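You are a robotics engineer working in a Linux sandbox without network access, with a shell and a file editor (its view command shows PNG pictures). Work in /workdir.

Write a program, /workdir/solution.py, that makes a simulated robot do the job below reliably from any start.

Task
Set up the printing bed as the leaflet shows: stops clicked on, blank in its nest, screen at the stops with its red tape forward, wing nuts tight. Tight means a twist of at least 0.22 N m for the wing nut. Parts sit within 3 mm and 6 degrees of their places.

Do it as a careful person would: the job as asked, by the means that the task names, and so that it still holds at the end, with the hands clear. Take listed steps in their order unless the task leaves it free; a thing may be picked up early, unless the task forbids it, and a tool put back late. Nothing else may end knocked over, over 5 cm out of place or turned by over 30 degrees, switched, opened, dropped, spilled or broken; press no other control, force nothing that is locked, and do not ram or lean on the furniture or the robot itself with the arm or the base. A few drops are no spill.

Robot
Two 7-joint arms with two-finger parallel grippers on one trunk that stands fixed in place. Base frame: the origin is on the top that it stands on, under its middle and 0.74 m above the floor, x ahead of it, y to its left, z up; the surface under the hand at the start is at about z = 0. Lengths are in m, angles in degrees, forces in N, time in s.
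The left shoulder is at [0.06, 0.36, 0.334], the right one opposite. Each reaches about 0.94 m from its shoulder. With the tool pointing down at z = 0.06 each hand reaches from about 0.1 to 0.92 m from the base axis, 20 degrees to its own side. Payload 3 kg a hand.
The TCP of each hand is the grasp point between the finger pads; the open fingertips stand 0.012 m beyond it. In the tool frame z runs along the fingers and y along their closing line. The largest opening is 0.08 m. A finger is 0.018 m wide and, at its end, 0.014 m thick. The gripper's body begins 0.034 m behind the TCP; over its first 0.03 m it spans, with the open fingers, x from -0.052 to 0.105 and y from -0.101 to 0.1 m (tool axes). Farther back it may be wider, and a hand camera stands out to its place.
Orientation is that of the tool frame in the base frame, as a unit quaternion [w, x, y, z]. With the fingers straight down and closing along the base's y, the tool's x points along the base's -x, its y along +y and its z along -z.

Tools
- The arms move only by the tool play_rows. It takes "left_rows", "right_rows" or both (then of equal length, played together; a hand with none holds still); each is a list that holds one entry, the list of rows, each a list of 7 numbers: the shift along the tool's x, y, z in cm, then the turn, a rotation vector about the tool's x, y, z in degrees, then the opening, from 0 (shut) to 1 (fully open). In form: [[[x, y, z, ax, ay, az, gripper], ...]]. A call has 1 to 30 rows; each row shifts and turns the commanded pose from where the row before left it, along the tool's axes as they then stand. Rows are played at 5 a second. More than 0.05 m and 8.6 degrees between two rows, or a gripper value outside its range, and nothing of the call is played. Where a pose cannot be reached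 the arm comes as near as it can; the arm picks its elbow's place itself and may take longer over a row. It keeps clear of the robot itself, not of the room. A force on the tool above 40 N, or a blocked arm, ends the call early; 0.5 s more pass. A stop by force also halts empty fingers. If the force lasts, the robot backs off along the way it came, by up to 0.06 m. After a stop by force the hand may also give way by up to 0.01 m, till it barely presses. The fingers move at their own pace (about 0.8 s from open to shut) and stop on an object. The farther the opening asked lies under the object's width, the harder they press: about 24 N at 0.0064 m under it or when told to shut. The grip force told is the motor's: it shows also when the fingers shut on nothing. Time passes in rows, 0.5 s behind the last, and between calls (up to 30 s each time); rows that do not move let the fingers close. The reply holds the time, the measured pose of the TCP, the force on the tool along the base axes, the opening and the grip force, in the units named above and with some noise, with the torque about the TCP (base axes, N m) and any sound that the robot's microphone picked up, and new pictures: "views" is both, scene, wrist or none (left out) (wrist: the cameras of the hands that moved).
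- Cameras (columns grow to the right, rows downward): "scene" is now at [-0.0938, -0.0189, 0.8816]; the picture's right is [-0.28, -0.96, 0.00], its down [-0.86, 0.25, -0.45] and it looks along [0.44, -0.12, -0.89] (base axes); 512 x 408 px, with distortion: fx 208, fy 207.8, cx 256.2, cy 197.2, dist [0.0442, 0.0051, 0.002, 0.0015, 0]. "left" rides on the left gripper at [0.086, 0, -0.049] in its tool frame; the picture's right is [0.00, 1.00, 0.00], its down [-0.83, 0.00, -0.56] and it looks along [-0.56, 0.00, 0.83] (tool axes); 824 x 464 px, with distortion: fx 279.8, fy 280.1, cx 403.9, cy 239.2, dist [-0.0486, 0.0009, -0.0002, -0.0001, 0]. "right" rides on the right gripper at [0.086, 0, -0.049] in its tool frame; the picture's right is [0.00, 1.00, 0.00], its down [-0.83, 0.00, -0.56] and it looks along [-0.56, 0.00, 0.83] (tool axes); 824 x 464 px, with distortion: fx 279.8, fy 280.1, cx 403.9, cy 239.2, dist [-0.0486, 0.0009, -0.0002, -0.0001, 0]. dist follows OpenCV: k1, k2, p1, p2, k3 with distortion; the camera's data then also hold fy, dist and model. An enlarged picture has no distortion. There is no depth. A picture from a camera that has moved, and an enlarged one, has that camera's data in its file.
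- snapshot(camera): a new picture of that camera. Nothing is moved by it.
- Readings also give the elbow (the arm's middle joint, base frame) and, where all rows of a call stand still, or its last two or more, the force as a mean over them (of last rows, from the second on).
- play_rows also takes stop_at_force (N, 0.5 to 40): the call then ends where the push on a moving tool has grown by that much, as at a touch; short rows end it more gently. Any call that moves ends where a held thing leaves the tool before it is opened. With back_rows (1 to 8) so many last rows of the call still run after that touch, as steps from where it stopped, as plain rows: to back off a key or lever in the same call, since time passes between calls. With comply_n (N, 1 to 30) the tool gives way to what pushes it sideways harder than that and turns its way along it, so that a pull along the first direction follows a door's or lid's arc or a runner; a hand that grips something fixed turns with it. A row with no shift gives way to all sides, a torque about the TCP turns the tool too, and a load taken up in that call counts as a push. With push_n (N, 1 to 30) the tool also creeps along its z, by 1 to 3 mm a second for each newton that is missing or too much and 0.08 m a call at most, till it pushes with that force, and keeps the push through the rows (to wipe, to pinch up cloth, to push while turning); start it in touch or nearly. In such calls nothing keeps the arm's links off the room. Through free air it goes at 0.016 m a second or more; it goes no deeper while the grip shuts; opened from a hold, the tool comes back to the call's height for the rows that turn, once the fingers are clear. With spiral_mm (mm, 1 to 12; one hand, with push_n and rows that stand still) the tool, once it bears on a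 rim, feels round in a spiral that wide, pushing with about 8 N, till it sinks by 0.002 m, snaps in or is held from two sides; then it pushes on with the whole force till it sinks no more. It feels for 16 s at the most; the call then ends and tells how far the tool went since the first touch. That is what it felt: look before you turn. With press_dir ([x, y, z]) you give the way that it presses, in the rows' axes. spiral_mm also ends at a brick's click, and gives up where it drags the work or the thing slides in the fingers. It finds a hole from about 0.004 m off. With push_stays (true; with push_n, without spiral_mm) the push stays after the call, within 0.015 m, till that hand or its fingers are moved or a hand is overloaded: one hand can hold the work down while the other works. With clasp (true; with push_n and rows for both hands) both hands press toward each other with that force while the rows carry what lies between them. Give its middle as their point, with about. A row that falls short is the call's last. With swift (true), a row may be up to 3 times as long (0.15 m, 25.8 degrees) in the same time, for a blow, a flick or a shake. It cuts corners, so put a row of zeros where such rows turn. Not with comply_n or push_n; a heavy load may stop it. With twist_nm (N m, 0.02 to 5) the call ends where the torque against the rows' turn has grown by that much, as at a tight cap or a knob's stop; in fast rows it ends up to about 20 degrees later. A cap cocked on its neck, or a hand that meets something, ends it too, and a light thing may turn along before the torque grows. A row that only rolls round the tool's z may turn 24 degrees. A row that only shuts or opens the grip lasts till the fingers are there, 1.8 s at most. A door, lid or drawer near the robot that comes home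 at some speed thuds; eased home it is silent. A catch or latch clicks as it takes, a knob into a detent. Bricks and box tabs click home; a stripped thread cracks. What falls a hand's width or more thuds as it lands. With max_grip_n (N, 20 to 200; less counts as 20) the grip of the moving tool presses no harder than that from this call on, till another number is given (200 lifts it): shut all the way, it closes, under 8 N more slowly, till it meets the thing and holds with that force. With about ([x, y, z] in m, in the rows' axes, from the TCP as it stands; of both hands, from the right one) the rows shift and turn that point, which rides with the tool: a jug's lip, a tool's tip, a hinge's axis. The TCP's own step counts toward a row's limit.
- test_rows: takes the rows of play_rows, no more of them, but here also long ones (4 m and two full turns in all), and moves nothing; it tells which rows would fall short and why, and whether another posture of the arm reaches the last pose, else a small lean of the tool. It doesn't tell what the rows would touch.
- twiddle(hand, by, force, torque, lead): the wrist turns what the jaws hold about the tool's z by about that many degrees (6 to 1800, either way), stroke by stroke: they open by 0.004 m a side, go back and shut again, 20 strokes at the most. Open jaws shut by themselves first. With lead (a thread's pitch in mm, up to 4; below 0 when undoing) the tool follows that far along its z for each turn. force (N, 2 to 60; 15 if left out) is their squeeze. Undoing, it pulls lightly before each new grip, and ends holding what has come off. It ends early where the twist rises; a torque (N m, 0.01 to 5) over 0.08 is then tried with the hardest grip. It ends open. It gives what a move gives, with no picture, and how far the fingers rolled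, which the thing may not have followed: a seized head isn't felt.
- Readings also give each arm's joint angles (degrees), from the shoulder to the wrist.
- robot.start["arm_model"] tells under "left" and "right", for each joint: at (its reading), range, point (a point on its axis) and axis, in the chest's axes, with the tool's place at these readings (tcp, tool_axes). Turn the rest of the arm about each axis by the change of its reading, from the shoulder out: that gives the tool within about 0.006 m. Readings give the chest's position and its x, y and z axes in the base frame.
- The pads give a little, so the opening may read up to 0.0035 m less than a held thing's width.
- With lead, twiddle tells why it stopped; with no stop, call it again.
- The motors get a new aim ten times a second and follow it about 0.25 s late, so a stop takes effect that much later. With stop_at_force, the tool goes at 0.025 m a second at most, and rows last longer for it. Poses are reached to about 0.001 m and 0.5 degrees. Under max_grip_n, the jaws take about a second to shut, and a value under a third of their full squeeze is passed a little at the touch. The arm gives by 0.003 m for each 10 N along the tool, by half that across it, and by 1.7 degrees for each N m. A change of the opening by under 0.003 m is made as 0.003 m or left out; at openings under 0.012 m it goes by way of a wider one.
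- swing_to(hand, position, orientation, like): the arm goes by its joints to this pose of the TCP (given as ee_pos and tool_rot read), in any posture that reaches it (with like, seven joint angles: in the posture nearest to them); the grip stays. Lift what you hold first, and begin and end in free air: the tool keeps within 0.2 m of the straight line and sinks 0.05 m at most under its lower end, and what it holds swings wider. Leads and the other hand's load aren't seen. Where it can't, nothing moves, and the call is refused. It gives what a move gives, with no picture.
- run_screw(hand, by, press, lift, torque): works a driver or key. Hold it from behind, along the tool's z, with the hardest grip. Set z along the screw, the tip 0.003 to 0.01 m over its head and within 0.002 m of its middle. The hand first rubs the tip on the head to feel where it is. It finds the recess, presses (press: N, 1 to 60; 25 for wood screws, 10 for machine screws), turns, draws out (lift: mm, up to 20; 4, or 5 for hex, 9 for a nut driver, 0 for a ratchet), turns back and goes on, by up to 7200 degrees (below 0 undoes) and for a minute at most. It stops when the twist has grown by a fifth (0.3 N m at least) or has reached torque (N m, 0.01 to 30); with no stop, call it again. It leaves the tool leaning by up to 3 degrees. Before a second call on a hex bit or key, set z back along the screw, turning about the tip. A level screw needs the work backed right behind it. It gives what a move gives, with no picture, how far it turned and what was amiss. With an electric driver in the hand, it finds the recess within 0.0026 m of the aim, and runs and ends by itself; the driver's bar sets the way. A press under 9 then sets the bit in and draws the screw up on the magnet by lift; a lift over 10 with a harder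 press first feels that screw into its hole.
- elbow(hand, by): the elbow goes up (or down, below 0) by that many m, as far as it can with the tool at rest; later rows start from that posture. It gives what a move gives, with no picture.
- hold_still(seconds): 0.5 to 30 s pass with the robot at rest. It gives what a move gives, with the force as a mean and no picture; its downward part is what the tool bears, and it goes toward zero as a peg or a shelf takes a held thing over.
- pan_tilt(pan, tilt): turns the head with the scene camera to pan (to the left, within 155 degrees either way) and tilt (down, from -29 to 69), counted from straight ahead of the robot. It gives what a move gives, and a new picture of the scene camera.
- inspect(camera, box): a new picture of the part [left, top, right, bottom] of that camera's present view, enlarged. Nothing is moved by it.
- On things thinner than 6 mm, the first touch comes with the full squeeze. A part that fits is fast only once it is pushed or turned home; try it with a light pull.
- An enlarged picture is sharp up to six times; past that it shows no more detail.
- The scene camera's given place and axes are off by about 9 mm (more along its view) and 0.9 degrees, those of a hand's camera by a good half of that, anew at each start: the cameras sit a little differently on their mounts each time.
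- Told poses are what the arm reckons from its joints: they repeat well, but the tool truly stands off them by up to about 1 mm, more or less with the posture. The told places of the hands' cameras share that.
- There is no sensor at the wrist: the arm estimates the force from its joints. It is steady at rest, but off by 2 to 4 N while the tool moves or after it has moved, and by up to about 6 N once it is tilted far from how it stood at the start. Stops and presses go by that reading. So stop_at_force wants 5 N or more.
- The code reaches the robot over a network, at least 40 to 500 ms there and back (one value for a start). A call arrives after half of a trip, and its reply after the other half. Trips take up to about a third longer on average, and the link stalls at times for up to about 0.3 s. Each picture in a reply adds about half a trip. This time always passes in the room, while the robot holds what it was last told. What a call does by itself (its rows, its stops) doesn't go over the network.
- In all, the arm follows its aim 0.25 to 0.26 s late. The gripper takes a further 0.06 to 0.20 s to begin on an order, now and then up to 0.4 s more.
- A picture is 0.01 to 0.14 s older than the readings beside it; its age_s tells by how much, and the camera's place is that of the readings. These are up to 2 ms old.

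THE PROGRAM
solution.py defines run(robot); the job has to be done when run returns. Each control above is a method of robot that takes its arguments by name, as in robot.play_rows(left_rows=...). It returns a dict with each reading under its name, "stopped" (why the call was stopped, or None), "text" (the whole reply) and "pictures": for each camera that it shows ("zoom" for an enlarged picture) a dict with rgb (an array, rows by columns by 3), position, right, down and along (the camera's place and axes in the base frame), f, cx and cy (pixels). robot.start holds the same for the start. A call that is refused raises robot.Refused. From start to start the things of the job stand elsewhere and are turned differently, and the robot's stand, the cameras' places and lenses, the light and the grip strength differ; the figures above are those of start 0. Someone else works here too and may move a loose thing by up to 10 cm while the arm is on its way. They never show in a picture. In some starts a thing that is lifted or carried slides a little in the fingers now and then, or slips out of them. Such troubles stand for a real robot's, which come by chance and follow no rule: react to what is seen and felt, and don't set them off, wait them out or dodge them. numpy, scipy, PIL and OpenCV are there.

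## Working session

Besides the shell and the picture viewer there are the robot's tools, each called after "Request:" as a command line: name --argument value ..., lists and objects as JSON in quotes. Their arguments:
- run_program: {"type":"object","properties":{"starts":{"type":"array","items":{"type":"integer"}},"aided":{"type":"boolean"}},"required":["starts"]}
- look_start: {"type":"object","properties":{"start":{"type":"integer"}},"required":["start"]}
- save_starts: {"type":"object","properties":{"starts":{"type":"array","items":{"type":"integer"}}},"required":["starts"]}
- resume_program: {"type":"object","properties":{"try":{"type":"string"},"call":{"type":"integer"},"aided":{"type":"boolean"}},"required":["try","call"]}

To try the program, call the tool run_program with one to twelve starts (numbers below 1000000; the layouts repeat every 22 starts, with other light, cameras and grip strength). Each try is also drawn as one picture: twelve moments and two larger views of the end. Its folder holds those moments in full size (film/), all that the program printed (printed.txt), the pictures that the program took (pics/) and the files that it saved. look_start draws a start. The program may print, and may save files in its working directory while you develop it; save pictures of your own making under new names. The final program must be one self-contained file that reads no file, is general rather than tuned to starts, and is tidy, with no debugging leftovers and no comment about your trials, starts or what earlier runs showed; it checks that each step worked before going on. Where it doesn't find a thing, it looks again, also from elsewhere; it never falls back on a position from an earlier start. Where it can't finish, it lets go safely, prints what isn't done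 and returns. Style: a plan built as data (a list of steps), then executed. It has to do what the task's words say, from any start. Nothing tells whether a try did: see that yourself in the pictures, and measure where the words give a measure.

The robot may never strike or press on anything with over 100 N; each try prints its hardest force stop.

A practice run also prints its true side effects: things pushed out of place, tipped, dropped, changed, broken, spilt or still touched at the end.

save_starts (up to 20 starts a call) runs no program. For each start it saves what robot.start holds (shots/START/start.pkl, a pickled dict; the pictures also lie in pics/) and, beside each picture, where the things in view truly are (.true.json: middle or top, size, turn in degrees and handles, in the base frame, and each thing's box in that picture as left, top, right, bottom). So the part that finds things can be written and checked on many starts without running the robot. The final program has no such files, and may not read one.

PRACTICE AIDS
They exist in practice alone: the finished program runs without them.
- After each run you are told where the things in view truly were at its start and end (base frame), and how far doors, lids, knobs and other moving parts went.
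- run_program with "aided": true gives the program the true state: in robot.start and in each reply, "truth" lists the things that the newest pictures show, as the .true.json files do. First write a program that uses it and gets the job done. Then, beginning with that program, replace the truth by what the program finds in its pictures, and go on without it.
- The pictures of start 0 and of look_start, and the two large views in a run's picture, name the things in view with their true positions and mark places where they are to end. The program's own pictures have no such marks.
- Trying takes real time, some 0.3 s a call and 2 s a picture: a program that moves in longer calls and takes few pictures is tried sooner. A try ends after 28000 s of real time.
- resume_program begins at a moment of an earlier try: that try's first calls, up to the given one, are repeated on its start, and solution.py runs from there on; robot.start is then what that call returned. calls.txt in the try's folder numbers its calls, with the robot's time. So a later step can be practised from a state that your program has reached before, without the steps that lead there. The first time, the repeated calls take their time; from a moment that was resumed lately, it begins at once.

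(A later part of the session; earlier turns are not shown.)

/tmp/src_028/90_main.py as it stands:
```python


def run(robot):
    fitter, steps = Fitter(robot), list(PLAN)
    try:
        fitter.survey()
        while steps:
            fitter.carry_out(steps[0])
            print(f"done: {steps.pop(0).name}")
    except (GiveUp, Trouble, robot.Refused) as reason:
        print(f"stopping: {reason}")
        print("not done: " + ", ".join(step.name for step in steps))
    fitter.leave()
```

```bash
cd /workdir && cat src/80_job.py src/90_main.py
```

```text
# ---------------------------------------------------------------- the job

class Fitter(Hands):
    """Carries the plan's steps out; `seated` is the pose on the bed of a part whose step is yet to be finished."""

    NUT_GRIP = 17 * MM
    TIGHT = 0.42  # N m: what the task asks, and more than the torque reading may be off

    def __init__(self, robot):
        super().__init__(robot)
        self.seated, self.working = None, None
        self.mishaps = Trouble, ValueError, robot.Refused

    def sight_bed(self, arm, others=()):
        """Makes sure from above that the bed stands where it stood."""
        before, view = self.bed, arm.look()
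        if self.refit_bed([view], others) is None and not self.spot_bed(view, around(before[:3, 3], 0.3)):
            self.find_bed()
            raise Trouble("the bed was out of sight")
        if np.any(np.greater(apart(before, self.bed), (0.012, 6))):
            raise Trouble("the bed has shifted")

    def make_room(self):
        """Draws the bed out a little by its rail, if a hand could not turn between a stud and a pillar."""
        studs = moved(self.bed, np.array([(*stud, 0) for stud in STUDS]) * MM)
        away = min((stud[:2] - pillar[:2] for stud in studs for pillar in PILLARS), key=np.linalg.norm)
        pull = shift(*away / np.linalg.norm(away) * 0.03)
        plate = moved(pull @ self.bed, ground((-0.139, 0.14, -0.092, 0.117), 4 * MM, 6 * MM))
        if np.linalg.norm(away) > 0.22 or Room(self.bodies()[1:], self.land).gaps(plate).min() < 5 * MM:
            return
        paths = [approach(self.bed @ tool_at((x * MM, 88.4 * MM, 39 * MM), yaw, pitch))
                 for x in (-20, 0, 20) for yaw in (0, 180) for pitch in (0, -20, 20)]
        cost, joints, path, arm = self.best_path(paths, 0.07)
        if np.isfinite(cost):
            self.come_over(arm, [*path, pull @ path[-1]], joints)
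            arm.grip(0.07)
            self.sight_bed(arm)
            arm.reach(path[1], 0.03)
            arm.reach(path[2], 0.01)
            try:
                arm.grip(0)
                arm.move(pull @ arm.aim, 3 * MM)
            finally:
                self.bed = arm.pose @ inverse(path[2]) @ self.bed
                arm.grip(0.07)
            self.rise(arm)
            self.sight_bed(arm)

    def line_up(self, step, yaw):
        """Brings the load over its seat by sight; returns the way in."""
        arm, shape = self.load.arm, self.load.kind.shape
        for _ in range(4):
            poses = arm.pose @ self.load.pose, self.bed @ step.seat @ turn(Z, yaw)
            close = arm.look_at(np.vstack([moved(pose, shape.corners * 1.3) for pose in poses]))
            bed = self.refit_bed([close, arm.look()], [(shape, self.mind_load(close))])
            if bed is None:
                raise Trouble("the bed does not show well")
            way = way_in(step, bed, yaw, self.load.pose)
            error = step_of(inverse(arm.pose @ self.load.pose) @ way[0] @ self.load.pose)
            arm.creep(way[0])
            if np.hypot(*error[:2]) < 1.2 * MM and np.linalg.norm(error[3:]) < 0.025:
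                break
        return way

    def lower(self, step, way):
        """Leads the load into its seat, by feel where it bears on a rim; returns whether it went in."""
        arm = self.load.arm
        seated = way[-1][2, 3] + (step.slack - step.way_in[-1][2]) * MM
        arm.creep(way[1])
        bias = arm.aim @ inverse(arm.pose)
        all(arm.ease(bias @ goal) for goal in way[2:])
        for _ in range(2):
            if arm.pose[2, 3] > seated:
                arm.feel()
        return arm.pose[2, 3] < seated

    def place(self, step):
        load = self.load
        arm = load.arm
        cost, joints, paths = (rated[0] for rated in self.seatings(arm, step, [load.pose]))
        chosen = cost.argmin()
        if not np.isfinite(cost[chosen]):
            load.use = "shunt"
            raise Trouble(f"the {load.kind.name} cannot be seated as it is held")
        self.come_over(arm, paths[chosen], joints[chosen], load.corners)
        arm.rest()
        self.sight_bed(arm, [(load.kind.shape, self.mind_load())])
        if apart(arm.aim, paths[chosen, 1])[0] > 0.02:
            arm.reach(paths[chosen, 1])
        for _ in range(2):
            arm.reach(raised(way_in(step, self.bed, step.turns[chosen], load.pose)[0], 4 * MM), 0.03)
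            way = self.line_up(step, step.turns[chosen])
            arm.heard = ""
            if self.lower(step, way) or not arm.ease(raised(arm.aim, way[0][2, 3] - arm.aim[2, 3])):
                self.seated, self.working = inverse(self.bed) @ arm.pose @ load.pose, arm
                self.load = None
                return arm.let_go(step.release * MM)
        self.shunned.append((arm, paths[chosen, -1]))
        raise Trouble(f"the {load.kind.name} does not go in")

    def retrieve(self, step):
        """Looks for a part that has left the fingers; right over its seat it may have fallen in."""
        load, self.load = self.load, None
        arm, part = load.arm, inverse(self.bed) @ load.arm.pose @ load.pose
        offset = (part - step.seat)[:3, 3] / MM
        if np.hypot(*offset[:2]) < 3 and offset[2] < step.way_in[1][2] + 1:
            self.seated, self.working = part, arm
            return arm.grip(step.release * MM)
        arm.grip(load.grasp.gape)
        self.rise(arm)
        self.scan(arm, [load.kind], around(arm.pose[:3, 3], 0.25), 0.2)
        if len(self.places(load.kind)) < load.kind.number:
            self.seek(load.kind, arm.pose[:3, 3])

    def click(self, step):
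        """Presses a stop home with the shut fingertips."""
        arm = self.working
        tips = moved(arm.aim, np.array([[-9, 0, 12], [9, 0, 12]]) * MM)
        lowest = tips[tips[:, 2] < tips[:, 2].min() + 2 * MM].mean(0)
        touch = shift(*moved(self.bed @ step.seat, [0, 0, 10 * MM]) - lowest) @ arm.aim
        proud = max(0, (self.seated - step.seat)[2, 3])
        for _ in range(2):
            if "snap" not in arm.heard:
                arm.reach(raised(arm.aim, max(0, touch[2, 3] + proud + 10 * MM - arm.aim[2, 3])), 0.015)
                arm.grip(0)
                arm.creep(raised(touch, proud + 3 * MM))
                idle = arm.force[2]
                while "snap" not in arm.heard and arm.force[2] - idle < 31 and arm.aim[2, 3] > touch[2, 3] - 16 * MM:
                    if arm.move(raised(arm.aim, -2 * MM if arm.force[2] < 24 else -1 * MM), 1.1 * MM)["stopped"]:
                        break
                arm.move(raised(touch, proud + 8 * MM), 0.01)
        if "snap" not in arm.heard:
            self.confirm(step)
            self.loose.append(Thing(STOPS, STOP_ON_HEAD, self.bed @ step.seat @ at(0, 0, -10)))
            self.seated = None
            raise Trouble("the stop sits on its pin but does not click, so it is to be turned over")
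        self.seated = step.seat

    def sight_nut(self, arm, step):
        """The nut on its stud; it may have lagged behind the fingers."""
        nut = self.bed @ self.seated
        view = arm.look_at(moved(nut, NUT.corners * 1.6))
        spread, others = np.array([0.003, 0.003, 0.0015, 0, 0, 0.3]), self.bodies()
        fits = [Fit([view], NUT, nut @ turn(Z, lag), spread, (4, 2.5, 1.2, 0.6), others=others) for lag in (0, 20, 40)]
        if max(fit.quality for fit in fits) < SURE + 0.15:
            fits += [Fit([view], NUT, raised(nut, rise * MM) @ turn(Z, lag), spread, (4, 2.5, 1.2, 0.6), others=others)
                     for lag in range(0, 180, 30) for rise in (-3, 0, 3)]
        fit = max(fits, key=QUALITY)
        if fit.quality < 0.3:
            if (self.seated - step.seat)[2, 3] > 5 * MM:
                self.seated = None
            raise Trouble("the wing nut does not show on its stud")
        self.bed = shift(*(fit.pose - self.bed @ step.seat)[:2, 3]) @ self.bed
        self.seated = inverse(self.bed) @ fit.pose
        return fit.pose

    def stand_over_nut(self, step):
        """Takes an open hand down round the nut; returns the arm and the yaw where its strokes end."""
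        nut, rated = self.bed @ self.seated, []
        stations = (1.4 * self.headroom, 180), (0, 180), (0, 215), (0, 120), (0, 60), (0, 0)
        paths = [[tool_at(nut[:3, 3] + (self.NUT_GRIP + height) * Z, yaw + back) for height, back in stations]
                 for yaw in ROUND]
        for arm in self.skilled:
            cost, joints = self.rate(arm, paths, step.release * MM)
            rated += zip(cost + 0.3 * (arm is not self.working), joints, paths, itertools.repeat(arm))
        cost, joints, path, arm = min(rated, key=lambda entry: entry[0])
        if not np.isfinite(cost):
            self.stoop(step)
        self.come_over(arm, path, joints)
        self.working = arm
        arm.grip(step.release * MM)
        self.sight_bed(arm, [(NUT, nut)])
        self.seated = at(*(step.seat - self.seated)[:2, 3] / MM, 0) @ self.seated
        arm.reach(tool_at((self.bed @ self.seated)[:3, 3] + (self.NUT_GRIP + 0.025) * Z, yaw_of(path[1])), 0.03)
        return arm, path[-1]

    def screw_down(self, step):
        """Turns the nut by its hub and wings, half a turn a stroke, till it is down and tight.

        Each grip leans a little toward where the stud stood at first, so that the loose bed does not wander.
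        """
        arm, last = self.stand_over_nut(step)
        idle, anchor = [0.0], self.bed @ step.seat
        for _ in range(30):
            nut = self.sight_nut(arm, step)
            nut = shift(*np.clip((anchor - nut)[:2, 3], -1 * MM, 1 * MM)) @ nut
            down = (self.seated - step.seat)[2, 3] < 2 * MM
            stroke = (yaw_of(nut) + 90 - yaw_of(last) - 35) % 180 + 35
            arm.creep(tool_at(nut[:3, 3] + self.NUT_GRIP * Z, yaw_of(last) + stroke))
            if not arm.reaches([arm.aim @ turn(Z, stroke / 2), arm.aim @ turn(Z, stroke)]):
                self.shunned.append((arm, last))
                raise Trouble("the wrist has no room to turn")
            try:
                tight, turned = self.turn_nut(arm, stroke, down, np.median(idle))
                idle += [] if down or tight else [arm.twist]
            finally:
                arm.grip(step.release * MM)
            self.seated = raised(self.seated, -turned / 360 * MM) @ turn(Z, -turned)
            if tight and down:
                return
            arm.play(arm.roll(stroke - turned - 180))
        raise Trouble("the wing nut does not come tight")

    def turn_nut(self, arm, stroke, gently, idle):
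        """Shuts the hand and rolls it; returns whether the nut is tight and how far the hand went.

        It is tight when the torque stays well above the idle one, or when the wings wedge the jaws apart.
        """
        arm.grip(0)
        if not 10 * MM < arm.width < 16 * MM:
            return False, 0.0
        start, turned, twists = arm.pose, 0.0, [0.0]
        for _ in range(30):
            gently |= bool(arm.play(arm.roll(min(10 if gently else 360, stroke - turned), 1 * MM),
                                    **({} if gently else {"twist_nm": 0.5}))["stopped"])
            turned = (yaw_of(start) - yaw_of(arm.pose) + 45) % 360 - 45
            twists.append(arm.twist - idle)
            if np.mean(twists[-2:]) > self.TIGHT or arm.width > 16.5 * MM:
                return True, turned
            if turned > stroke - 5:
                break
        return False, turned

    def confirm(self, step):
        """Checks by sight that the part sits in its seat; if not, it counts as loose again."""
        arm, kind = self.working, step.kind
        arm.move(raised(arm.aim, max(0, step.seat[2, 3] + 0.06 - arm.aim[2, 3])), 0.02)
        seat = min((step.seat @ turn(Z, yaw) for yaw in step.turns), key=lambda seat: apart(seat, self.seated)[1])
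        close = arm.look_at(moved(self.bed @ seat, kind.shape.corners * 1.5))
        bed = self.refit_bed([close, arm.look()], [(kind.shape, self.bed @ seat)])
        bed = self.bed if bed is None else bed
        spread = np.array([0.003, 0.003, 0.001, 0.02, 0.02, 0.1 if kind.lies[0].period else 0])
        fit, *rivals = (Fit([close], kind.shape, bed @ seat @ hop, spread, (3, 2, 1, 0.6), others=self.bodies())
                        for hop in kind.hops)
        fit = max([fit, *(rival for rival in rivals if rival.quality > fit.quality + 0.03)], key=QUALITY)
        frame = fit.pose @ inverse(kind.lies[0].pose)
        found = oriented(close, Thing(kind, kind.lies[0], frame), self.bodies())
        offset, sight = (fit.pose - bed @ seat)[:3, 3], (fit.pose - close.pose)[:3, 3]
        offset -= 0.6 * sight * (offset @ sight) / (sight @ sight)  # depth is seen least well
        if fit.quality < 0.35 or np.linalg.norm(offset) > 2 * MM or apart(found.pose, bed @ seat)[1] > 4:
            self.loose.append(Thing(kind, found.lie, flat(*frame[:2, 3], yaw_of(found.frame), frame[2, 3])))
            self.seated = None
            raise Trouble(f"the {kind.name} does not sit right")
        self.seated = seat

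    def carry_out(self, step):
        self.detours, self.misses, self.headroom = 0, 0, self.HIGH
        for _ in range(45):
            try:
                if self.seated is not None:
                    getattr(self, step.finish)(step)
                    self.mounted.append((step.kind, self.seated))
                    self.built, self.seated = self.built.joined(step.kind.shape, self.seated), None
                    return
                if self.load is None:
                    self.fetch(step)
                elif self.load.is_lost():
                    self.retrieve(step)
                elif self.load.use == "fit" and self.load.setbacks < 2:
                    self.place(step)
                else:
                    self.put_down(step)
            except self.mishaps as trouble:
                print(f"{step.name}: {trouble}")
                if self.load:
                    self.load.setbacks += 1
                    self.load.arm.rest(1.0)
        raise GiveUp(f"too many setbacks with the {step.name}")

    def leave(self):
        """Lets go of any load where something bears it, and takes the hands clear."""
        if self.load:
            arm = self.load.arm
            with contextlib.suppress(*self.mishaps):
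                arm.move(raised(arm.aim, -moved(arm.aim, self.load.corners)[:, 2].min()), 0.02, stop_at_force=8)
            arm.let_go(self.load.grasp.gape)
        for arm in self.arms:
            try:
                self.park(arm)
            except self.mishaps as trouble:
                print(f"the {arm.name} hand stays where it is: {trouble}")


def run(robot):
    fitter, steps = Fitter(robot), list(PLAN)
    try:
        fitter.survey()
        with contextlib.suppress(*fitter.mishaps):
            fitter.make_room()
        while steps:
            fitter.carry_out(steps[0])
            print(f"done: {steps.pop(0).name}")
    except (GiveUp, *fitter.mishaps) as reason:
        print(f"stopping: {reason}")
        print("not done: " + ", ".join(step.name for step in steps))
    fitter.leave()
```

```bash
cd /workdir && grep -n -i "blank" runs/042_start96/trace.txt | cut -c1-220 | head -90
```

```text
23:[  87.2 #41]   recognise blank/0(267.8,154.6,12.0 y67.1) q0.91 
38:    blank/0(267.8,154.6,12.0 y67.1) q0.91
112:[ 294.6 #174]  ways blank/0(267.8,154.6,12.0 y67.1) q0.91 86 {'rfit': np.float64(3.2), 'rshunt': np.float64(6.2), 'lfit': np.float64(14.7), 'lshunt': np.float64(9.2)}
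113:[ 294.6 #174] TAKE right blank/0(267.8,154.6,12.0 y67.1) q0.91 fit tool (267.8,154.6,25.0 y67.1 p0)
117:[ 308.3 #181]   recognise blank/0(266.9,155.7,12.1 y67.1) q0.88 
118:[ 308.3 #181]   located blank/0(266.9,155.7,12.0 y67.1) q0.88 [(' blank', [268, 155, 15], -113, 0)]
119:[ 311.2 #183]   located blank/0(266.6,155.5,12.0 y67.1) q0.85 [(' blank', [268, 155, 15], -113, 0)]
122:[ 319.4 #188] PLACE blank
125:[ 323.2 #189] TROUBLE the right hand has lost its hold [('ng bed', [308, -117, 37], -169, 0), (' blank', [417, -5, 24], -38, 0), ('screen', [457, -446, 10], -63, 0), (' strap', [492, 72, 5], 107, 0), (' strap', [152,
126:[ 323.2 #189] >> blank: the right hand has lost its hold
127:[ 326.9 #193]   recognise blank/0(416.2,-4.1,21.0 y142.3) q0.83 
128:[ 326.9 #193] RETRIEVED False blank/0(416.2,-4.1,21.0 y142.3) q0.83 [(' blank', [417, -5, 24], -38, 0)]
129:[ 326.9 #193]  ways blank/0(416.2,-4.1,21.0 y142.3) q0.83 86 {'rshunt': np.float64(10.7), 'lshunt': np.float64(10.7)}
130:[ 326.9 #193] TAKE right blank/0(416.2,-4.1,21.0 y142.3) q0.83 shunt tool (435.1,-18.8,33.5 y142.3 p0)
132:[ 335.9 #197]   recognise blank/0(416.3,-4.7,21.1 y142.3) q0.90 
133:[ 335.9 #197]   located blank/0(416.2,-4.7,21.0 y142.3) q0.93 [(' blank', [417, -5, 24], -38, 0)]
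134:[ 338.8 #199]   located blank/0(416.4,-4.6,21.0 y142.3) q0.95 [(' blank', [417, -5, 24], -38, 0)]
137:[ 351.3 #209] TROUBLE the right hand has lost its hold [('ng bed', [308, -117, 37], -169, 0), (' blank', [417, -5, 24], -37, 0), ('screen', [457, -446, 10], -63, 0), (' strap', [492, 72, 5], 107, 0), (' strap', [152,
138:[ 351.3 #209] >> blank: the right hand has lost its hold
139:[ 351.3 #209]  ways blank/0(416.4,-4.6,21.0 y142.3) q0.95 86 {'rshunt': np.float64(10.8), 'lshunt': np.float64(10.7)}
140:[ 351.3 #209] TAKE left blank/0(416.4,-4.6,21.0 y142.3) q0.95 shunt tool (435.4,-19.3,33.5 y-37.7 p0)
143:[ 364.6 #215]   recognise blank/0(416.8,-4.9,21.1 y142.5) q0.95 
144:[ 364.6 #215]   located blank/0(416.8,-4.9,21.0 y142.5) q0.94 [(' blank', [417, -5, 24], -37, 0)]
145:[ 367.6 #217]   located blank/0(416.8,-5.0,21.0 y142.5) q0.89 [(' blank', [417, -5, 24], -37, 0)]
151:[ 417.1 #250]  put blank/0(530.0,233.7,0.0 y149.5) q0.00 [(' blank', [529, 233, 3], -30, 0)]
152:[ 417.1 #250]  ways blank/0(530.0,233.7,0.0 y149.5) q0.00 86 {'rfit': np.float64(5.4), 'rshunt': np.float64(11.6), 'lfit': np.float64(1.4), 'lshunt': np.float64(11.6)}
153:[ 417.1 #250] TAKE left blank/0(530.0,233.7,0.0 y149.5) q0.00 fit tool (530.0,233.7,13.0 y-30.5 p0)
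155:[ 423.5 #254]   recognise blank/0(529.5,232.8,0.1 y149.8) q0.84 
156:[ 423.5 #254]   located blank/0(529.6,232.8,0.0 y149.8) q0.84 [(' blank', [529, 233, 3], -30, 0)]
157:[ 426.6 #256]   located blank/0(529.5,233.0,0.0 y149.8) q0.94 [(' blank', [529, 233, 3], -30, 0)]
160:[ 434.5 #261] PLACE blank
163:[ 437.6 #262] TROUBLE the left hand has lost its hold [('ng bed', [308, -117, 37], -169, 0), (' blank', [440, 2, 20], -121, 17), ('screen', [457, -446, 10], -63, 0), (' strap', [492, 73, 5], 106, 0), (' strap', [152,
164:[ 437.6 #262] >> blank: the left hand has lost its hold
165:[ 442.9 #267]   recognise blank/0(439.5,0.7,14.8 y58.1) q0.82 lean13 
166:[ 442.9 #267] RETRIEVED False blank/0(439.5,0.7,14.8 y58.1) q0.82 lean13 [(' blank', [440, 2, 20], -121, 17)]
167:[ 442.9 #267]  ways blank/0(439.5,0.7,14.8 y58.1) q0.82 lean13 172 {'rfit': np.float64(4.1), 'rshunt': np.float64(10.3), 'lfit': np.float64(0.3), 'lshunt': np.float64(10.3)}
168:[ 442.9 #267] TAKE left blank/0(439.5,0.7,14.8 y58.1) q0.82 lean13 fit tool (442.0,2.3,27.4 y-121.9 p12)
170:[ 452.2 #271]   recognise blank/0(439.7,1.0,16.8 y57.2) q0.84 lean15 
171:[ 452.2 #271]   located blank/0(439.7,1.0,16.8 y57.2) q0.84 lean15 [(' blank', [440, 2, 20], -121, 17)]
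172:[ 455.6 #273]   located blank/0(439.8,1.1,16.8 y57.3) q0.86 lean15 [(' blank', [440, 2, 20], -121, 17)]
175:[ 463.0 #278] PLACE blank
178:[ 468.3 #279] TROUBLE the left hand has lost its hold [('ng bed', [308, -117, 37], -169, 0), (' blank', [309, -98, 27], 3, 0), ('screen', [457, -446, 10], -63, 0), (' strap', [492, 73, 5], 106, 0), (' strap', [152, 6
179:[ 468.3 #279] >> blank: the left hand has lost its hold
180:[ 473.5 #284]   recognise blank/1(307.2,-71.8,25.8 y20.7) q0.68 lean83 
181:[ 473.5 #284] RETRIEVED False blank/1(307.2,-71.8,25.8 y20.7) q0.68 lean83 [(' blank', [309, -98, 27], 3, 0)]
182:[ 473.5 #284]  ways blank/1(307.2,-71.8,25.8 y20.7) q0.68 lean83 36 {'rright': np.float64(7.5), 'lright': np.float64(6.5)}
183:[ 473.5 #284] TAKE left blank/1(307.2,-71.8,25.8 y20.7) q0.68 lean83 right tool (310.9,-117.3,37.0 y-159.3 p-25)
185:[ 483.1 #288]   recognise blank/0(300.4,-43.8,25.4 y2.7) q0.55 lean6 
186:[ 483.1 #288]   located blank/1(307.4,-71.6,25.8 y20.8) q0.81 lean83 [(' blank', [309, -98, 27], 3, 0)]
187:[ 486.6 #290]   located blank/1(307.7,-71.1,25.8 y21.1) q0.74 lean83 [(' blank', [309, -98, 27], 3, 0)]
189:[ 490.5 #292] TROUBLE the fingers met something on the way to the blank [('ng bed', [308, -117, 37], -169, 0), (' blank', [308, -98, 26], 3, 0), ('screen', [457, -446, 10], -63, 0), (' strap', [492, 73, 5], 106, 0), 
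190:[ 490.5 #292] >> blank: the fingers met something on the way to the blank
191:[ 490.5 #292]  ways blank/1(307.7,-71.1,25.8 y21.1) q0.74 lean83 36 {'rright': np.float64(7.4), 'lright': np.float64(6.8)}
192:[ 490.5 #292] TAKE left blank/1(307.7,-71.1,25.8 y21.1) q0.74 lean83 right tool (307.8,-114.9,36.8 y-158.9 p20)
194:[ 497.2 #297]   recognise blank/1(279.7,-74.9,22.9 y2.7) q0.52 lean3 
195:[ 497.2 #297] TROUBLE the blank lies otherwise than it seemed [('ng bed', [308, -117, 37], -169, 0), (' blank', [308, -98, 27], 3, 0), ('screen', [457, -446, 10], -63, 0), (' strap', [492, 73, 5], 106, 0), (' strap',
196:[ 497.2 #297] >> blank: the blank lies otherwise than it seemed
197:[ 497.2 #297]  ways blank/1(279.7,-74.9,22.9 y2.7) q0.52 lean3 18 {'rright': np.float64(3.4), 'lright': np.float64(2.2)}
198:[ 497.2 #297] TAKE left blank/1(279.7,-74.9,22.9 y2.7) q0.52 lean3 right tool (281.2,-76.7,70.8 y-177.3 p2)
200:[ 502.9 #301]   recognise blank/1(223.2,-72.6,21.0 y2.1) q0.24 
201:[ 502.9 #301]   recognise blank/1(303.3,-69.2,22.6 y2.6) q0.51 lean2 
202:[ 502.9 #301] TROUBLE the blank lies otherwise than it seemed [('ng bed', [308, -117, 37], -169, 0), (' blank', [308, -98, 27], 3, 0), ('screen', [457, -446, 10], -63, 0), (' strap', [492, 73, 5], 106, 0), (' strap',
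203:[ 502.9 #301] >> blank: the blank lies otherwise than it seemed
204:[ 502.9 #301]  ways blank/1(303.3,-69.2,22.6 y2.6) q0.51 lean2 18 {'rright': np.float64(3.3), 'lright': np.float64(2.1)}
205:[ 502.9 #301] TAKE left blank/1(303.3,-69.2,22.6 y2.6) q0.51 lean2 right tool (302.1,-70.5,70.5 y-177.4 p-1)
207:[ 509.3 #305]   recognise blank/1(303.6,-69.2,21.0 y2.7) q0.49 
208:[ 509.3 #305]   located blank/1(303.6,-69.2,21.0 y2.7) q0.49 [(' blank', [308, -98, 27], 3, 0)]
209:[ 512.6 #307]   recognise blank/1(304.1,-69.0,29.1 y2.7) q0.46 lean8 
210:[ 512.6 #307] TROUBLE the blank lies otherwise than it seemed [('ng bed', [308, -117, 37], -169, 0), (' blank', [308, -98, 27], 3, 0), ('screen', [457, -446, 10], -63, 0), (' strap', [492, 73, 5], 106, 0), (' strap',
211:[ 512.6 #307] >> blank: the blank lies otherwise than it seemed
212:[ 512.6 #307]  ways blank/1(304.1,-69.0,29.1 y2.7) q0.46 lean8 36 {'rright': np.float64(3.0), 'lright': np.float64(2.2)}
213:[ 512.6 #307] TAKE left blank/1(304.1,-69.0,29.1 y2.7) q0.46 lean8 right tool (310.5,-67.5,76.6 y2.7 p-8)
215:[ 523.1 #312]   recognise blank/1(281.4,-69.4,21.0 y2.7) q0.44 
216:[ 523.1 #312]   recognise blank/1(284.1,-69.2,21.0 y2.7) q0.43 
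217:[ 523.1 #312] TROUBLE the blank lies otherwise than it seemed [('ng bed', [308, -117, 37], -169, 0), (' blank', [308, -98, 27], 3, 0), ('screen', [457, -446, 10], -63, 0), (' strap', [492, 73, 5], 106, 0), (' strap',
218:[ 523.1 #312] >> blank: the blank lies otherwise than it seemed
219:[ 523.1 #312]  ways blank/1(281.4,-69.4,21.0 y2.7) q0.44 18 {'rright': np.float64(3.4), 'lright': np.float64(2.2)}
220:[ 523.1 #312] TAKE left blank/1(281.4,-69.4,21.0 y2.7) q0.44 right tool (281.4,-69.4,69.0 y2.7 p0)
222:[ 529.9 #316]   recognise blank/1(326.4,-68.1,21.0 y2.7) q0.51 
223:[ 529.9 #316] TROUBLE the blank lies otherwise than it seemed [('ng bed', [308, -117, 37], -169, 0), (' blank', [308, -98, 27], 3, 0), ('screen', [457, -446, 10], -63, 0), (' strap', [492, 73, 5], 106, 0), (' strap',
224:[ 529.9 #316] >> blank: the blank lies otherwise than it seemed
225:[ 529.9 #316]  ways blank/1(326.4,-68.1,21.0 y2.7) q0.51 18 {'rright': np.float64(3.2), 'lright': np.float64(2.1)}
226:[ 529.9 #316] TAKE left blank/1(326.4,-68.1,21.0 y2.7) q0.51 right tool (326.4,-68.1,69.0 y2.7 p0)
228:[ 535.0 #320]   recognise blank/1(365.4,-65.9,21.0 y2.8) q0.34 
229:[ 535.0 #320]   recognise blank/1(362.4,-66.0,21.0 y2.8) q0.35 
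230:[ 535.0 #321] TROUBLE the blank is not where it was [('ng bed', [308, -117, 37], -169, 0), (' blank', [308, -98, 27], 3, 0), ('screen', [457, -446, 10], -63, 0), (' strap', [492, 73, 5], 106, 0), (' strap', [152, 61,
231:[ 535.0 #321] >> blank: the blank is not where it was
234:[ 545.0 #326]   recognise blank/1(587.8,-189.2,12.0 y89.9) q0.47 
242:[ 567.4 #340]   recognise blank/0(611.3,-95.2,12.0 y89.8) q0.35 
246:[ 577.1 #346]   recognise blank/0(307.9,-97.8,21.0 y2.6) q0.71 
```

```bash
cd /workdir && sed -n 246,300p runs/042_start96/trace.txt | cut -c1-200; echo; grep -n "" runs/042_start91/trace.txt | sed -n 60,175p | cut -c1-230
```

```text
[ 577.1 #346]   recognise blank/0(307.9,-97.8,21.0 y2.6) q0.71 
[ 577.1 #346]  ways blank/0(307.9,-97.8,21.0 y2.6) q0.71 86 {'rfit': np.float64(6.1), 'rshunt': np.float64(13.5), 'lfit': np.float64(4.8), 'lshunt': np.float64(13.0)}
[ 577.1 #346] TAKE left blank/0(307.9,-97.8,21.0 y2.6) q0.71 fit tool (306.1,-97.9,35.4 y-177.4 p15)
[ 582.7 #347]  swing right True (380.0,-360.0,600.0 y-0.0 p-20) [ -3 -23   2 100   0 123  -1] off plan 0.0
[ 587.5 #348]  swing left True (314.8,-97.5,175.4 y-177.4 p15) [  45   13   13  126   14   50 -129] off plan 2.0
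[ 589.6 #351]   recognise blank/0(309.2,-98.7,22.6 y2.9) q0.71 lean1 
[ 589.6 #351]   located blank/0(308.4,-98.9,21.0 y2.6) q0.82 [(' blank', [308, -98, 27], 3, 0)]
[ 593.5 #353]   located blank/0(308.8,-98.9,21.0 y2.7) q0.77 [(' blank', [308, -98, 27], 3, 0)]
[ 598.8 #356]   shut 53.9 (306.8,-98.4,35.5 y-177.5 p15) F [0.6 1.3 0.6]
[ 615.3 #372]   held q0.75 w53.9 [-1.15 -0.42 -2.18] [-0.11  0.42  0.04] tilt 0.3
[ 615.3 #372] PLACE blank
[ 615.3 #372] TROUBLE the blank cannot be seated as it is held [('ng bed', [308, -117, 37], -169, 0), (' blank', [314, -98, 161], 3, 0), ('screen', [457, -446, 10], -63, 0), (' strap', [492, 73, 5], 1
[ 615.3 #372] >> blank: the blank cannot be seated as it is held
[ 618.4 #373] PUT DOWN
[ 624.2 #374]  swing left True (537.4,233.9,154.9 y180.0 p15) [  19   14   -5  127    6   54 -170] off plan 4.0
[ 628.2 #379]   held q0.83 w53.6 [1.8  0.01 4.56] [ 0.07 -2.06  0.07] tilt -1.8
[ 639.3 #387]  put blank/0(530.0,233.7,0.0 y0.0) q0.00 [(' blank', [529, 234, 3], 0, 0)]
[ 639.3 #387]  ways blank/0(530.0,233.7,0.0 y0.0) q0.00 86 {'rfit': np.float64(4.9), 'rshunt': np.float64(15.6), 'lfit': np.float64(4.1), 'lshunt': np.float64(15.6)}
[ 639.3 #387] TAKE left blank/0(530.0,233.7,0.0 y0.0) q0.00 fit tool (528.1,233.7,14.4 y-180.0 p15)
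[ 641.9 #388]  swing left True (536.9,233.7,154.4 y-180.0 p15) [  18   13   -5  127    6   54 -170] off plan 4.0
[ 643.4 #391]   recognise blank/0(529.6,233.9,0.1 y0.2) q0.95 
[ 643.4 #391]   located blank/0(529.5,233.9,0.0 y0.2) q0.97 [(' blank', [529, 234, 3], 0, 0)]
[ 646.2 #393]   located blank/0(529.4,233.8,0.0 y0.2) q0.93 [(' blank', [529, 234, 3], 0, 0)]
[ 652.2 #396]   shut 53.9 (526.8,234.1,14.6 y-179.8 p15) F [0.5 1.8 0. ]
[ 654.2 #397]   stopped play_rows stopped in row 6 (left hand): the held thing left the tool; the commanded pose is now the measured one
[ 654.2 #397] TROUBLE the left hand has lost its hold [('ng bed', [308, -117, 37], -169, 0), (' blank', [534, 234, 3], 6, 0), ('screen', [457, -446, 10], -63, 0), (' strap', [492, 73, 5], 106, 0), (' 
[ 654.2 #397] >> blank: the left hand has lost its hold
[ 657.9 #401]   recognise blank/0(534.1,233.7,0.0 y5.6) q0.97 
[ 657.9 #401] RETRIEVED False blank/0(534.1,233.7,0.0 y5.6) q0.97 [(' blank', [534, 234, 3], 6, 0)]
[ 657.9 #401]  ways blank/0(534.1,233.7,0.0 y5.6) q0.97 86 {'rfit': np.float64(4.9), 'rshunt': np.float64(15.6), 'lfit': np.float64(4.1), 'lshunt': np.float64(15.6)}
[ 657.9 #401] TAKE left blank/0(534.1,233.7,0.0 y5.6) q0.97 fit tool (532.3,233.5,14.4 y-174.4 p15)
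[ 662.0 #402]  swing left True (541.0,234.4,154.4 y-174.4 p15) [  18   14   -5  127    7   54 -166] off plan 4.0
[ 663.6 #405]   recognise blank/0(534.2,233.8,0.1 y5.6) q0.97 
[ 663.6 #405]   located blank/0(534.2,233.8,0.0 y5.6) q0.97 [(' blank', [534, 234, 3], 6, 0)]
[ 666.0 #407]   located blank/0(534.1,234.0,0.0 y5.6) q0.96 [(' blank', [534, 234, 3], 6, 0)]
[ 670.9 #410]   stopped play_rows stopped in row 1 (left hand): the force on the tool passed its limit at 40 N (the readings are from after the stop); the commanded
[ 670.9 #410]   shut 71.3 (532.8,233.3,14.4 y-174.8 p15) F [0.  0.7 1. ]
[ 673.0 #411]   shut 53.9 (532.8,233.5,14.4 y-174.8 p15) F [-0.8  2.2 -0.4]
[ 675.1 #413]   held q0.82 w53.9 [-0.6   0.01  0.73] [ 0.06  0.3  -0.33] tilt 0.1
[ 675.1 #413] PLACE blank
[ 677.8 #414]  swing left True (315.4,-104.5,143.8 y-169.3 p15) [  44   17   14  127   15   43 -123] off plan 3.0
[ 679.5 #417]   held q0.73 w53.9 [-0.04  0.02  0.02] [ 0.01 -0.    0.03] tilt 0.1
[ 679.5 #418]   bed q0.71 b0.54 (306.5,-106.1,-0.4 y-169.2) [-0.36 -0.07 -0.37] [ 0.12  0.13 -0.13]
[ 682.4 #421]   held q0.65 w53.9 [-0.01  0.11  0.  ] [ 0.07 -0.01 -0.1 ] tilt 0.1
[ 682.4 #421]   bed q0.77 b0.61 (306.2,-106.1,-0.4 y-169.0) [ 0.29 -0.05 -0.35] [0.31 0.09 0.19]
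[ 688.2 #425]   lower True [-0.45 -0.05 -0.81] [-0.18 -0.37 -0.33] F [-1.   1.5  0.4] [  46   31   14  127   16   30 -125]
[ 692.3 #430]   bed q0.73 b0.84 (306.3,-106.1,-0.4 y-169.1) [-0.06 -0.04 -0.35] [ 0.31  0.03 -0.07]
[ 692.3 #430]   confirm q0.84 [ 0.03 -0.35 -0.32] [0.15 0.04 0.27] rivals [0.59, 0.64, 0.63, 0.58, 0.13, 0.14, 0.15, 0.13] mark  [(' blank', [306, -106, 24], 11, 0)]
[ 692.3 #430] >> done: blank
[ 692.3 #430]  ways screen/0(456.3,-446.3,0.0 y-62.9) q0.75 32 {'rfit': np.float64(7.3), 'rshunt': np.float64(7.2)}
[ 692.3 #430] TAKE right screen/0(456.3,-446.3,0.0 y-62.9) q0.75 shunt tool (506.1,-420.7,15.5 y-62.9 p0)
[ 700.5 #432]  swing left True (380.0,360.0,600.0 y-0.0 p-20) [ -2 -23   2 100   0 123  -1] off plan 0.0
[ 703.7 #433]  swing right True (506.1,-420.7,155.5 y-62.9 p0) [-10   2   2 147   0  32  55] off plan 2.0
[ 705.7 #436]   recognise screen/0(457.4,-445.8,0.0 y-62.8) q0.76 [0.3, -0.2]
[ 705.7 #436]   located screen/0(457.3,-445.8,0.0 y-62.8) q0.88 [('screen', [457, -446, 10], -63, 0)]

60:[ 132.6 #66]  ways stop/0(319.7,69.7,0.0 y-0.0) q0.85 84 {'rfit': np.float64(0.6), 'rshunt': np.float64(6.9), 'lfit': np.float64(2.1), 'lshunt': np.float64(8.6)}
61:[ 132.6 #66]  ways stop/1(352.9,-362.4,0.0 y5.0) q0.59 40 {}
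62:[ 132.6 #66]  ways stop/0(359.6,102.1,0.0 y-0.0) q0.78 84 {'rfit': np.float64(0.6), 'rshunt': np.float64(6.8), 'lfit': np.float64(1.7), 'lshunt': np.float64(8.3)}
63:[ 132.6 #66] TAKE right stop/0(359.6,102.1,0.0 y-0.0) q0.78 fit tool (359.6,102.1,19.5 y60.0 p0)
64:[ 142.4 #67]  swing left True (380.0,360.0,600.0 y-0.0 p-20) [ -4 -23   2 100   1 123  -1] off plan 1.0
65:[ 145.4 #68]  swing right True (359.6,102.1,159.5 y60.0 p0) [ 51  15   6 127  -3  38  -1] off plan 0.0
66:[ 147.3 #71]   recognise stop/0(360.1,101.7,0.0 y-0.0) q0.90 
67:[ 147.3 #71]   located stop/0(360.2,101.7,0.0 y-0.0) q0.90 [('r stop', [320, 70, 10], 177, 0), ('r stop', [274, 49, 10], -151, 0), ('r stop', [360, 102, 10], 163, 0)]
68:[ 149.9 #73]   located stop/0(359.8,101.7,0.0 y-0.0) q0.89 [('r stop', [320, 70, 10], 177, 0), ('r stop', [274, 49, 10], -151, 0), ('r stop', [360, 102, 10], 163, 0)]
69:[ 155.0 #76]   shut 16.6 (360.3,101.6,19.9 y59.7 p0) F [-1.   0.9 -1.6]
70:[ 156.9 #78]   held q0.90 w16.6 [ 0.5  -0.33  0.5 ] [ 0.58  0.02 -0.02] tilt 0.5
71:[ 156.9 #78] PLACE side stop
72:[ 159.6 #79]  swing right True (341.9,-25.5,159.2 y0.3 p1) [ 48  -1   2 150  -1  31  50] off plan 1.0
73:[ 161.0 #82]   held q0.92 w16.6 [-0.05  0.01  0.04] [ 0.01  0.04 -0.01] tilt 0.6
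74:[ 161.0 #83]   bed q0.74 b0.98 (342.8,-129.8,0.1 y-90.1) [-0.12  0.18  0.12] [ 0.02  0.15 -0.15]
75:[ 163.5 #86]   held q0.90 w16.6 [ 0.05 -0.02 -0.03] [ 0.02 -0.04  0.02] tilt 0.5
76:[ 163.5 #86]   bed q0.77 b0.95 (342.7,-129.9,-0.1 y-90.1) [ 0.08 -0.14 -0.07] [-0.09  0.05  0.03]
77:[ 174.0 #95]   lower True [0.15 0.14 0.53] [ 0.25  0.31 -0.04] F [ 0.2  0.3 -0.9] [ 48  19   2 148  -2  13  51]
78:[ 178.9 #99]   shut 0.0 (343.4,-25.5,64.6 y0.2 p0) F [-0.9  1.1 -0.3]
79:[ 186.5 #106]    heard: snap
80:[ 187.6 #107]   click heard: snap
81:[ 187.6 #107] >> done: side stop
82:[ 187.6 #107]  ways stop/0(319.7,69.7,0.0 y-0.0) q0.85 84 {'rfit': np.float64(2.0), 'rshunt': np.float64(6.9), 'lfit': np.float64(2.1), 'lshunt': np.float64(8.6)}
83:[ 187.6 #107]  ways stop/1(352.9,-362.4,0.0 y5.0) q0.59 40 {}
84:[ 187.6 #107] TAKE right stop/0(319.7,69.7,0.0 y-0.0) q0.85 fit tool (318.7,68.0,20.5 y60.0 p-22)
85:[ 196.7 #109]  swing right True (325.1,79.1,160.5 y60.0 p-22) [ 51  20   8 117  -3  66   1] off plan 2.0
86:[ 198.4 #112]   recognise stop/0(319.8,69.6,0.0 y-0.0) q0.96 
87:[ 198.4 #112]   located stop/0(319.8,69.6,0.0 y-0.0) q0.96 [('r stop', [320, 70, 10], 177, 0), ('r stop', [274, 49, 10], -151, 0), ('r stop', [343, -25, 31], 104, 0)]
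88:[ 201.0 #114]   located stop/0(319.6,69.2,0.0 y-0.0) q0.90 [('r stop', [320, 70, 10], 177, 0), ('r stop', [274, 49, 10], -151, 0), ('r stop', [343, -25, 31], 104, 0)]
89:[ 205.9 #117]   shut 16.4 (318.6,67.5,20.5 y60.0 p-22) F [-0.2  1.5 -1.7]
90:[ 207.6 #119]   held q0.89 w16.4 [0.13 0.14 0.11] [ 0.02 -0.   -0.06] tilt 0.0
91:[ 207.6 #119] PLACE first front stop
92:[ 209.7 #120]   stopped swing_to stopped (right hand): the held thing left the tool; the commanded pose is now the measured one
93:[ 209.7 #120]    heard: thud
94:[ 209.7 #120] TROUBLE the right hand has lost its hold [('ng bed', [355, -130, 37], -90, 0), (' blank', [283, 164, 15], -88, 0), ('screen', [440, -422, 10], -177, 0), (' strap', [132, -36, 5], 149, 0), (' strap', [506, 70, 5], 
95:[ 209.7 #120] >> first front stop: the right hand has lost its hold
96:[ 213.0 #124]   recognise stop/0(274.1,49.2,0.0 y-0.0) q0.89 
97:[ 213.0 #124] RETRIEVED False stop/1(352.9,-362.4,0.0 y5.0) q0.59 stop/0(274.1,49.2,0.0 y-0.0) q0.89 [('r stop', [337, 167, 8], -79, 90), ('r stop', [274, 49, 10], -151, 0), ('r stop', [343, -25, 31], 104, 0)]
98:[ 213.0 #124]  ways stop/1(352.9,-362.4,0.0 y5.0) q0.59 40 {}
99:[ 213.0 #124]  ways stop/0(274.1,49.2,0.0 y-0.0) q0.89 84 {'rfit': np.float64(2.1), 'rshunt': np.float64(6.9), 'lfit': np.float64(2.1), 'lshunt': np.float64(9.3)}
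100:[ 213.0 #124] TAKE left stop/0(274.1,49.2,0.0 y-0.0) q0.89 fit tool (273.2,50.8,20.5 y-60.0 p-22)
101:[ 222.4 #125]  swing right True (380.0,-360.0,600.0 y-0.0 p-20) [ -2 -23   2 100   0 123  -1] off plan 0.0
102:[ 225.0 #126]  swing left True (279.6,39.8,160.5 y-60.0 p-22) [ 47   2   9 142  -2  58  -2] off plan 8.0
103:[ 226.3 #129]   recognise stop/0(273.2,49.5,0.0 y-0.0) q0.90 
104:[ 226.3 #129]   located stop/0(273.2,49.5,0.0 y-0.0) q0.90 [('r stop', [337, 167, 8], -79, 90), ('r stop', [274, 49, 10], -151, 0), ('r stop', [343, -25, 31], 104, 0)]
105:[ 228.9 #131]   located stop/0(272.9,49.9,0.0 y-0.0) q0.91 [('r stop', [337, 167, 8], -79, 90), ('r stop', [274, 49, 10], -151, 0), ('r stop', [343, -25, 31], 104, 0)]
106:[ 233.8 #134]   shut 17.4 (272.3,52.3,20.6 y-59.9 p-22) F [-2.1 -1.3 -0.3]
107:[ 235.6 #136]   held q0.93 w17.4 [-0.48  0.74 -0.  ] [ 0.14 -0.18 -0.46] tilt -0.1
108:[ 235.6 #136] PLACE first front stop
109:[ 237.9 #137]  swing left True (268.1,-84.1,159.8 y-90.4 p-22) [ 56  16  12 123 -13  63 -14] off plan 1.0
110:[ 239.3 #140]   held q0.93 w17.4 [0.   0.05 0.  ] [ 0.07 -0.04 -0.03] tilt -0.2
111:[ 239.3 #141]   bed q0.67 b0.94 (342.1,-129.7,0.4 y-89.8) [-0.25 -0.65  0.36] [-0.04  0.02  0.23]
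112:[ 241.9 #144]   held q0.92 w17.4 [ 0.01 -0.01 -0.01] [ 0.04 -0.01  0.01] tilt -0.2
113:[ 241.9 #144]   bed q0.65 b0.97 (342.1,-129.5,0.2 y-90.0) [-0.16  0.    0.17] [-0.22 -0.03 -0.17]
114:[ 252.4 #153]   lower True [-0.47  0.44  0.32] [ 0.32 -0.37  0.03] F [-0.2 -0.9 -1.6] [ 56  28  10 126 -18  48 -10]
115:[ 257.2 #157]   shut 0.0 (268.2,-66.3,67.5 y-90.7 p-22) F [-2.3 -1.2 -2.8]
116:[ 264.9 #164]    heard: snap
117:[ 266.0 #165]   click heard: snap
118:[ 266.0 #165] >> done: first front stop
119:[ 266.0 #165]  ways stop/1(352.9,-362.4,0.0 y5.0) q0.59 40 {}
120:[ 266.0 #165]  ways stop/1(352.9,-362.4,0.0 y5.0) q0.59 384 {'rshunt': np.float64(20.2), 'lshunt': np.float64(13.8)}
121:[ 266.0 #165] TAKE left stop/1(352.9,-362.4,0.0 y5.0) q0.59 shunt tool (349.5,-357.5,12.8 y-55.0 p0)
122:[ 279.6 #167]  swing left True (349.5,-357.5,152.8 y-55.0 p0) [ 56  56  20  62 -18  66  20] off plan 1.0
123:[ 281.3 #170]   recognise stop/1(349.2,-372.7,3.0 y93.4) q0.53 lean22 
124:[ 281.3 #170] TROUBLE the stop lies otherwise than it seemed [('ng bed', [355, -130, 37], -90, 0), (' blank', [283, 164, 15], -88, 0), ('screen', [440, -422, 10], -177, 0), (' strap', [132, -36, 5], 149, 0), (' strap', [506, 7
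125:[ 281.3 #170] >> second front stop: the stop lies otherwise than it seemed
126:[ 281.3 #170]  ways stop/1(349.2,-372.7,3.0 y93.4) q0.53 lean22 80 {}
127:[ 281.3 #170]  ways stop/1(349.2,-372.7,3.0 y93.4) q0.53 lean22 432 {'rshunt': np.float64(18.8), 'lshunt': np.float64(14.1)}
128:[ 281.3 #170] TAKE left stop/1(349.2,-372.7,3.0 y93.4) q0.53 lean22 shunt tool (344.5,-365.7,12.1 y-41.6 p0)
129:[ 295.9 #171]  swing left True (344.5,-365.7,152.1 y-41.6 p0) [ 58  57  18  58 -16  66  33] off plan 1.0
130:[ 297.3 #174]   recognise stop/1(348.9,-373.0,1.5 y93.4) q0.54 lean17 
131:[ 297.3 #174]   located stop/1(348.9,-373.0,1.5 y93.4) q0.54 lean17 [('r stop', [337, 167, 8], -79, 90), ('r stop', [268, -70, 31], 178, 0), ('r stop', [343, -25, 31], 104, 0)]
132:[ 302.1 #176]   recognise stop/1(347.6,-386.7,-1.5 y95.7) q0.35 lean13 
133:[ 302.1 #176]   recognise stop/1(351.8,-371.8,2.9 y-172.4) q0.60 lean31 
134:[ 302.1 #176] TROUBLE the stop lies otherwise than it seemed [('ng bed', [355, -130, 37], -90, 0), (' blank', [283, 164, 15], -88, 0), ('screen', [440, -422, 10], -177, 0), (' strap', [132, -36, 5], 149, 0), (' strap', [506, 7
135:[ 302.1 #176] >> second front stop: the stop lies otherwise than it seemed
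136:[ 302.1 #176]  ways stop/1(351.8,-371.8,2.9 y-172.4) q0.60 lean31 80 {}
137:[ 302.1 #176]  ways stop/1(351.8,-371.8,2.9 y-172.4) q0.60 lean31 432 {}
138:[ 302.1 #176] DRAG stop/1(351.8,-371.8,2.9 y-172.4) q0.60 lean31
139:[ 324.0 #178]  swing left True (347.8,-373.2,177.2 y-30.0 p0) [ 60  58  17  53 -15  71  44] off plan 2.0
140:[ 324.0 #180]   recognise stop/1(352.8,-370.7,0.3 y3.8) q0.49 lean18 
141:[ 324.0 #180] TROUBLE the stop lies otherwise than it seemed [('ng bed', [355, -130, 37], -90, 0), (' blank', [283, 164, 15], -88, 0), ('screen', [440, -422, 10], -177, 0), (' strap', [132, -36, 5], 149, 0), (' strap', [506, 7
142:[ 324.0 #180] >> second front stop: the stop lies otherwise than it seemed
143:[ 324.0 #180]  ways stop/1(352.8,-370.7,0.3 y3.8) q0.49 lean18 80 {}
144:[ 324.0 #180]  ways stop/1(352.8,-370.7,0.3 y3.8) q0.49 lean18 432 {}
145:[ 324.0 #180] DRAG stop/1(352.8,-370.7,0.3 y3.8) q0.49 lean18
146:[ 334.9 #181]  swing left True (350.2,-370.3,174.6 y-30.0 p0) [ 59  58  17  54 -15  70  44] off plan 2.0
147:[ 334.9 #183]   recognise stop/1(352.5,-371.5,-0.7 y3.5) q0.54 lean16 
148:[ 334.9 #183]   located stop/1(352.5,-371.5,-0.7 y3.5) q0.54 lean16 [('r stop', [337, 167, 8], -79, 90), ('r stop', [268, -70, 31], 178, 0), ('r stop', [343, -25, 31], 104, 0)]
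149:[ 339.4 #184]   shut 0.0 (349.7,-370.1,174.6 y-29.9 p0) F [-1.   0.1  0.3]
150:[ 345.1 #188]   ease blocked [-0.34 -0.19 -8.68] [ 0.19 -0.17  0.07] F [-0.5  1.8  2.9]
151:[ 353.3 #192] DRAGGED [('r stop', [337, 167, 8], -79, 90), ('r stop', [268, -70, 31], 178, 0), ('r stop', [343, -25, 31], 104, 0)]
152:[ 355.8 #193]  swing left True (550.1,34.5,430.0 y-15.5 p-8) [28 12  8 86 -6 92 22] off plan 1.0
153:[ 357.7 #194]  swing left True (380.0,360.0,600.0 y-0.0 p-20) [ -2 -23   2 100   0 123  -1] off plan 1.0
154:[ 359.6 #195]  swing right True (350.0,-129.5,380.0 y20.0 p-22) [ 32 -19   3 130   6  91  14] off plan 1.0
155:[ 360.9 #198]   recognise stop/1(338.3,166.5,0.0 y-168.9) q0.76 
156:[ 360.9 #198]  ways stop/1(338.3,166.5,0.0 y-168.9) q0.76 40 {'rright': np.float64(5.3), 'rshunt': np.float64(7.1), 'lright': np.float64(5.8), 'lshunt': np.float64(9.6)}
157:[ 360.9 #198] TAKE right stop/1(338.3,166.5,0.0 y-168.9) q0.76 right tool (336.9,166.2,16.3 y-168.9 p28)
158:[ 369.9 #199]  swing right True (352.9,169.3,156.3 y-168.9 p28) [  43   34   15   97   12   70 -140] off plan 2.0
159:[ 371.2 #202]   recognise stop/1(337.4,167.0,-0.7 y-168.9) q0.87 
160:[ 371.2 #202]   located stop/1(337.8,167.1,0.0 y-168.8) q0.91 [('r stop', [337, 167, 8], -79, 90), ('r stop', [268, -70, 31], 178, 0), ('r stop', [343, -25, 31], 104, 0)]
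161:[ 374.0 #204]   located stop/1(338.1,167.1,0.0 y-168.9) q0.91 [('r stop', [337, 167, 8], -79, 90), ('r stop', [268, -70, 31], 178, 0), ('r stop', [343, -25, 31], 104, 0)]
162:[ 379.2 #207]   shut 16.1 (337.2,166.7,16.4 y-168.9 p28) F [ 0.2  1.2 -2.2]
163:[ 380.9 #209]   held q0.86 w16.1 [0.08 0.27 0.54] [-0.34  0.13  0.57] tilt 0.0
164:[ 380.9 #209] PUT DOWN
165:[ 415.5 #210]  swing right True (192.8,0.5,155.9 y120.0 p-45) [ 36  16  46 134 -36  80 -14] off plan 1.0
166:[ 418.7 #215]   held q0.90 w16.1 [-1.66  0.03  4.59] [-0.12  4.24 -0.13] tilt 4.3
167:[ 429.6 #224]  put stop/0(211.4,-32.0,0.0 y119.3) q0.00 [('r stop', [206, -22, 10], -82, 180), ('r stop', [268, -70, 31], 178, 0), ('r stop', [343, -25, 31], 104, 0)]
168:[ 429.6 #224]  ways stop/0(211.4,-32.0,0.0 y119.3) q0.00 84 {'rfit': np.float64(6.4), 'rshunt': np.float64(13.8), 'lfit': np.float64(1.1), 'lshunt': np.float64(11.6)}
169:[ 429.6 #224] TAKE left stop/0(211.4,-32.0,0.0 y119.3) q0.00 fit tool (211.4,-32.0,19.5 y179.3 p0)
170:[ 434.2 #225]  swing right True (380.0,-360.0,600.0 y-0.0 p-20) [ -3 -23   2 100   1 123  -1] off plan 0.0
171:[ 437.8 #226]  swing left True (211.4,-32.0,159.5 y179.3 p0) [  55   -3   14  152    2   31 -113] off plan 6.0
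172:[ 439.5 #229]   recognise stop/0(209.6,-33.2,0.0 y119.3) q0.05 
173:[ 439.5 #229]   recognise stop/1(218.0,-26.6,0.0 y-107.7) q0.11 
174:[ 439.5 #231]   recognise stop/0(205.2,-21.9,0.0 y-0.0) q0.88 
175:[ 439.5 #231] TROUBLE the stop is not where it was [('ng bed', [355, -130, 37], -90, 0), (' blank', [283, 164, 15], -88, 0), ('screen', [422, -390, 10], -177, 0), (' strap', [132, -36, 5], 149, 0), (' strap', [506, 70, 5], 84,
```

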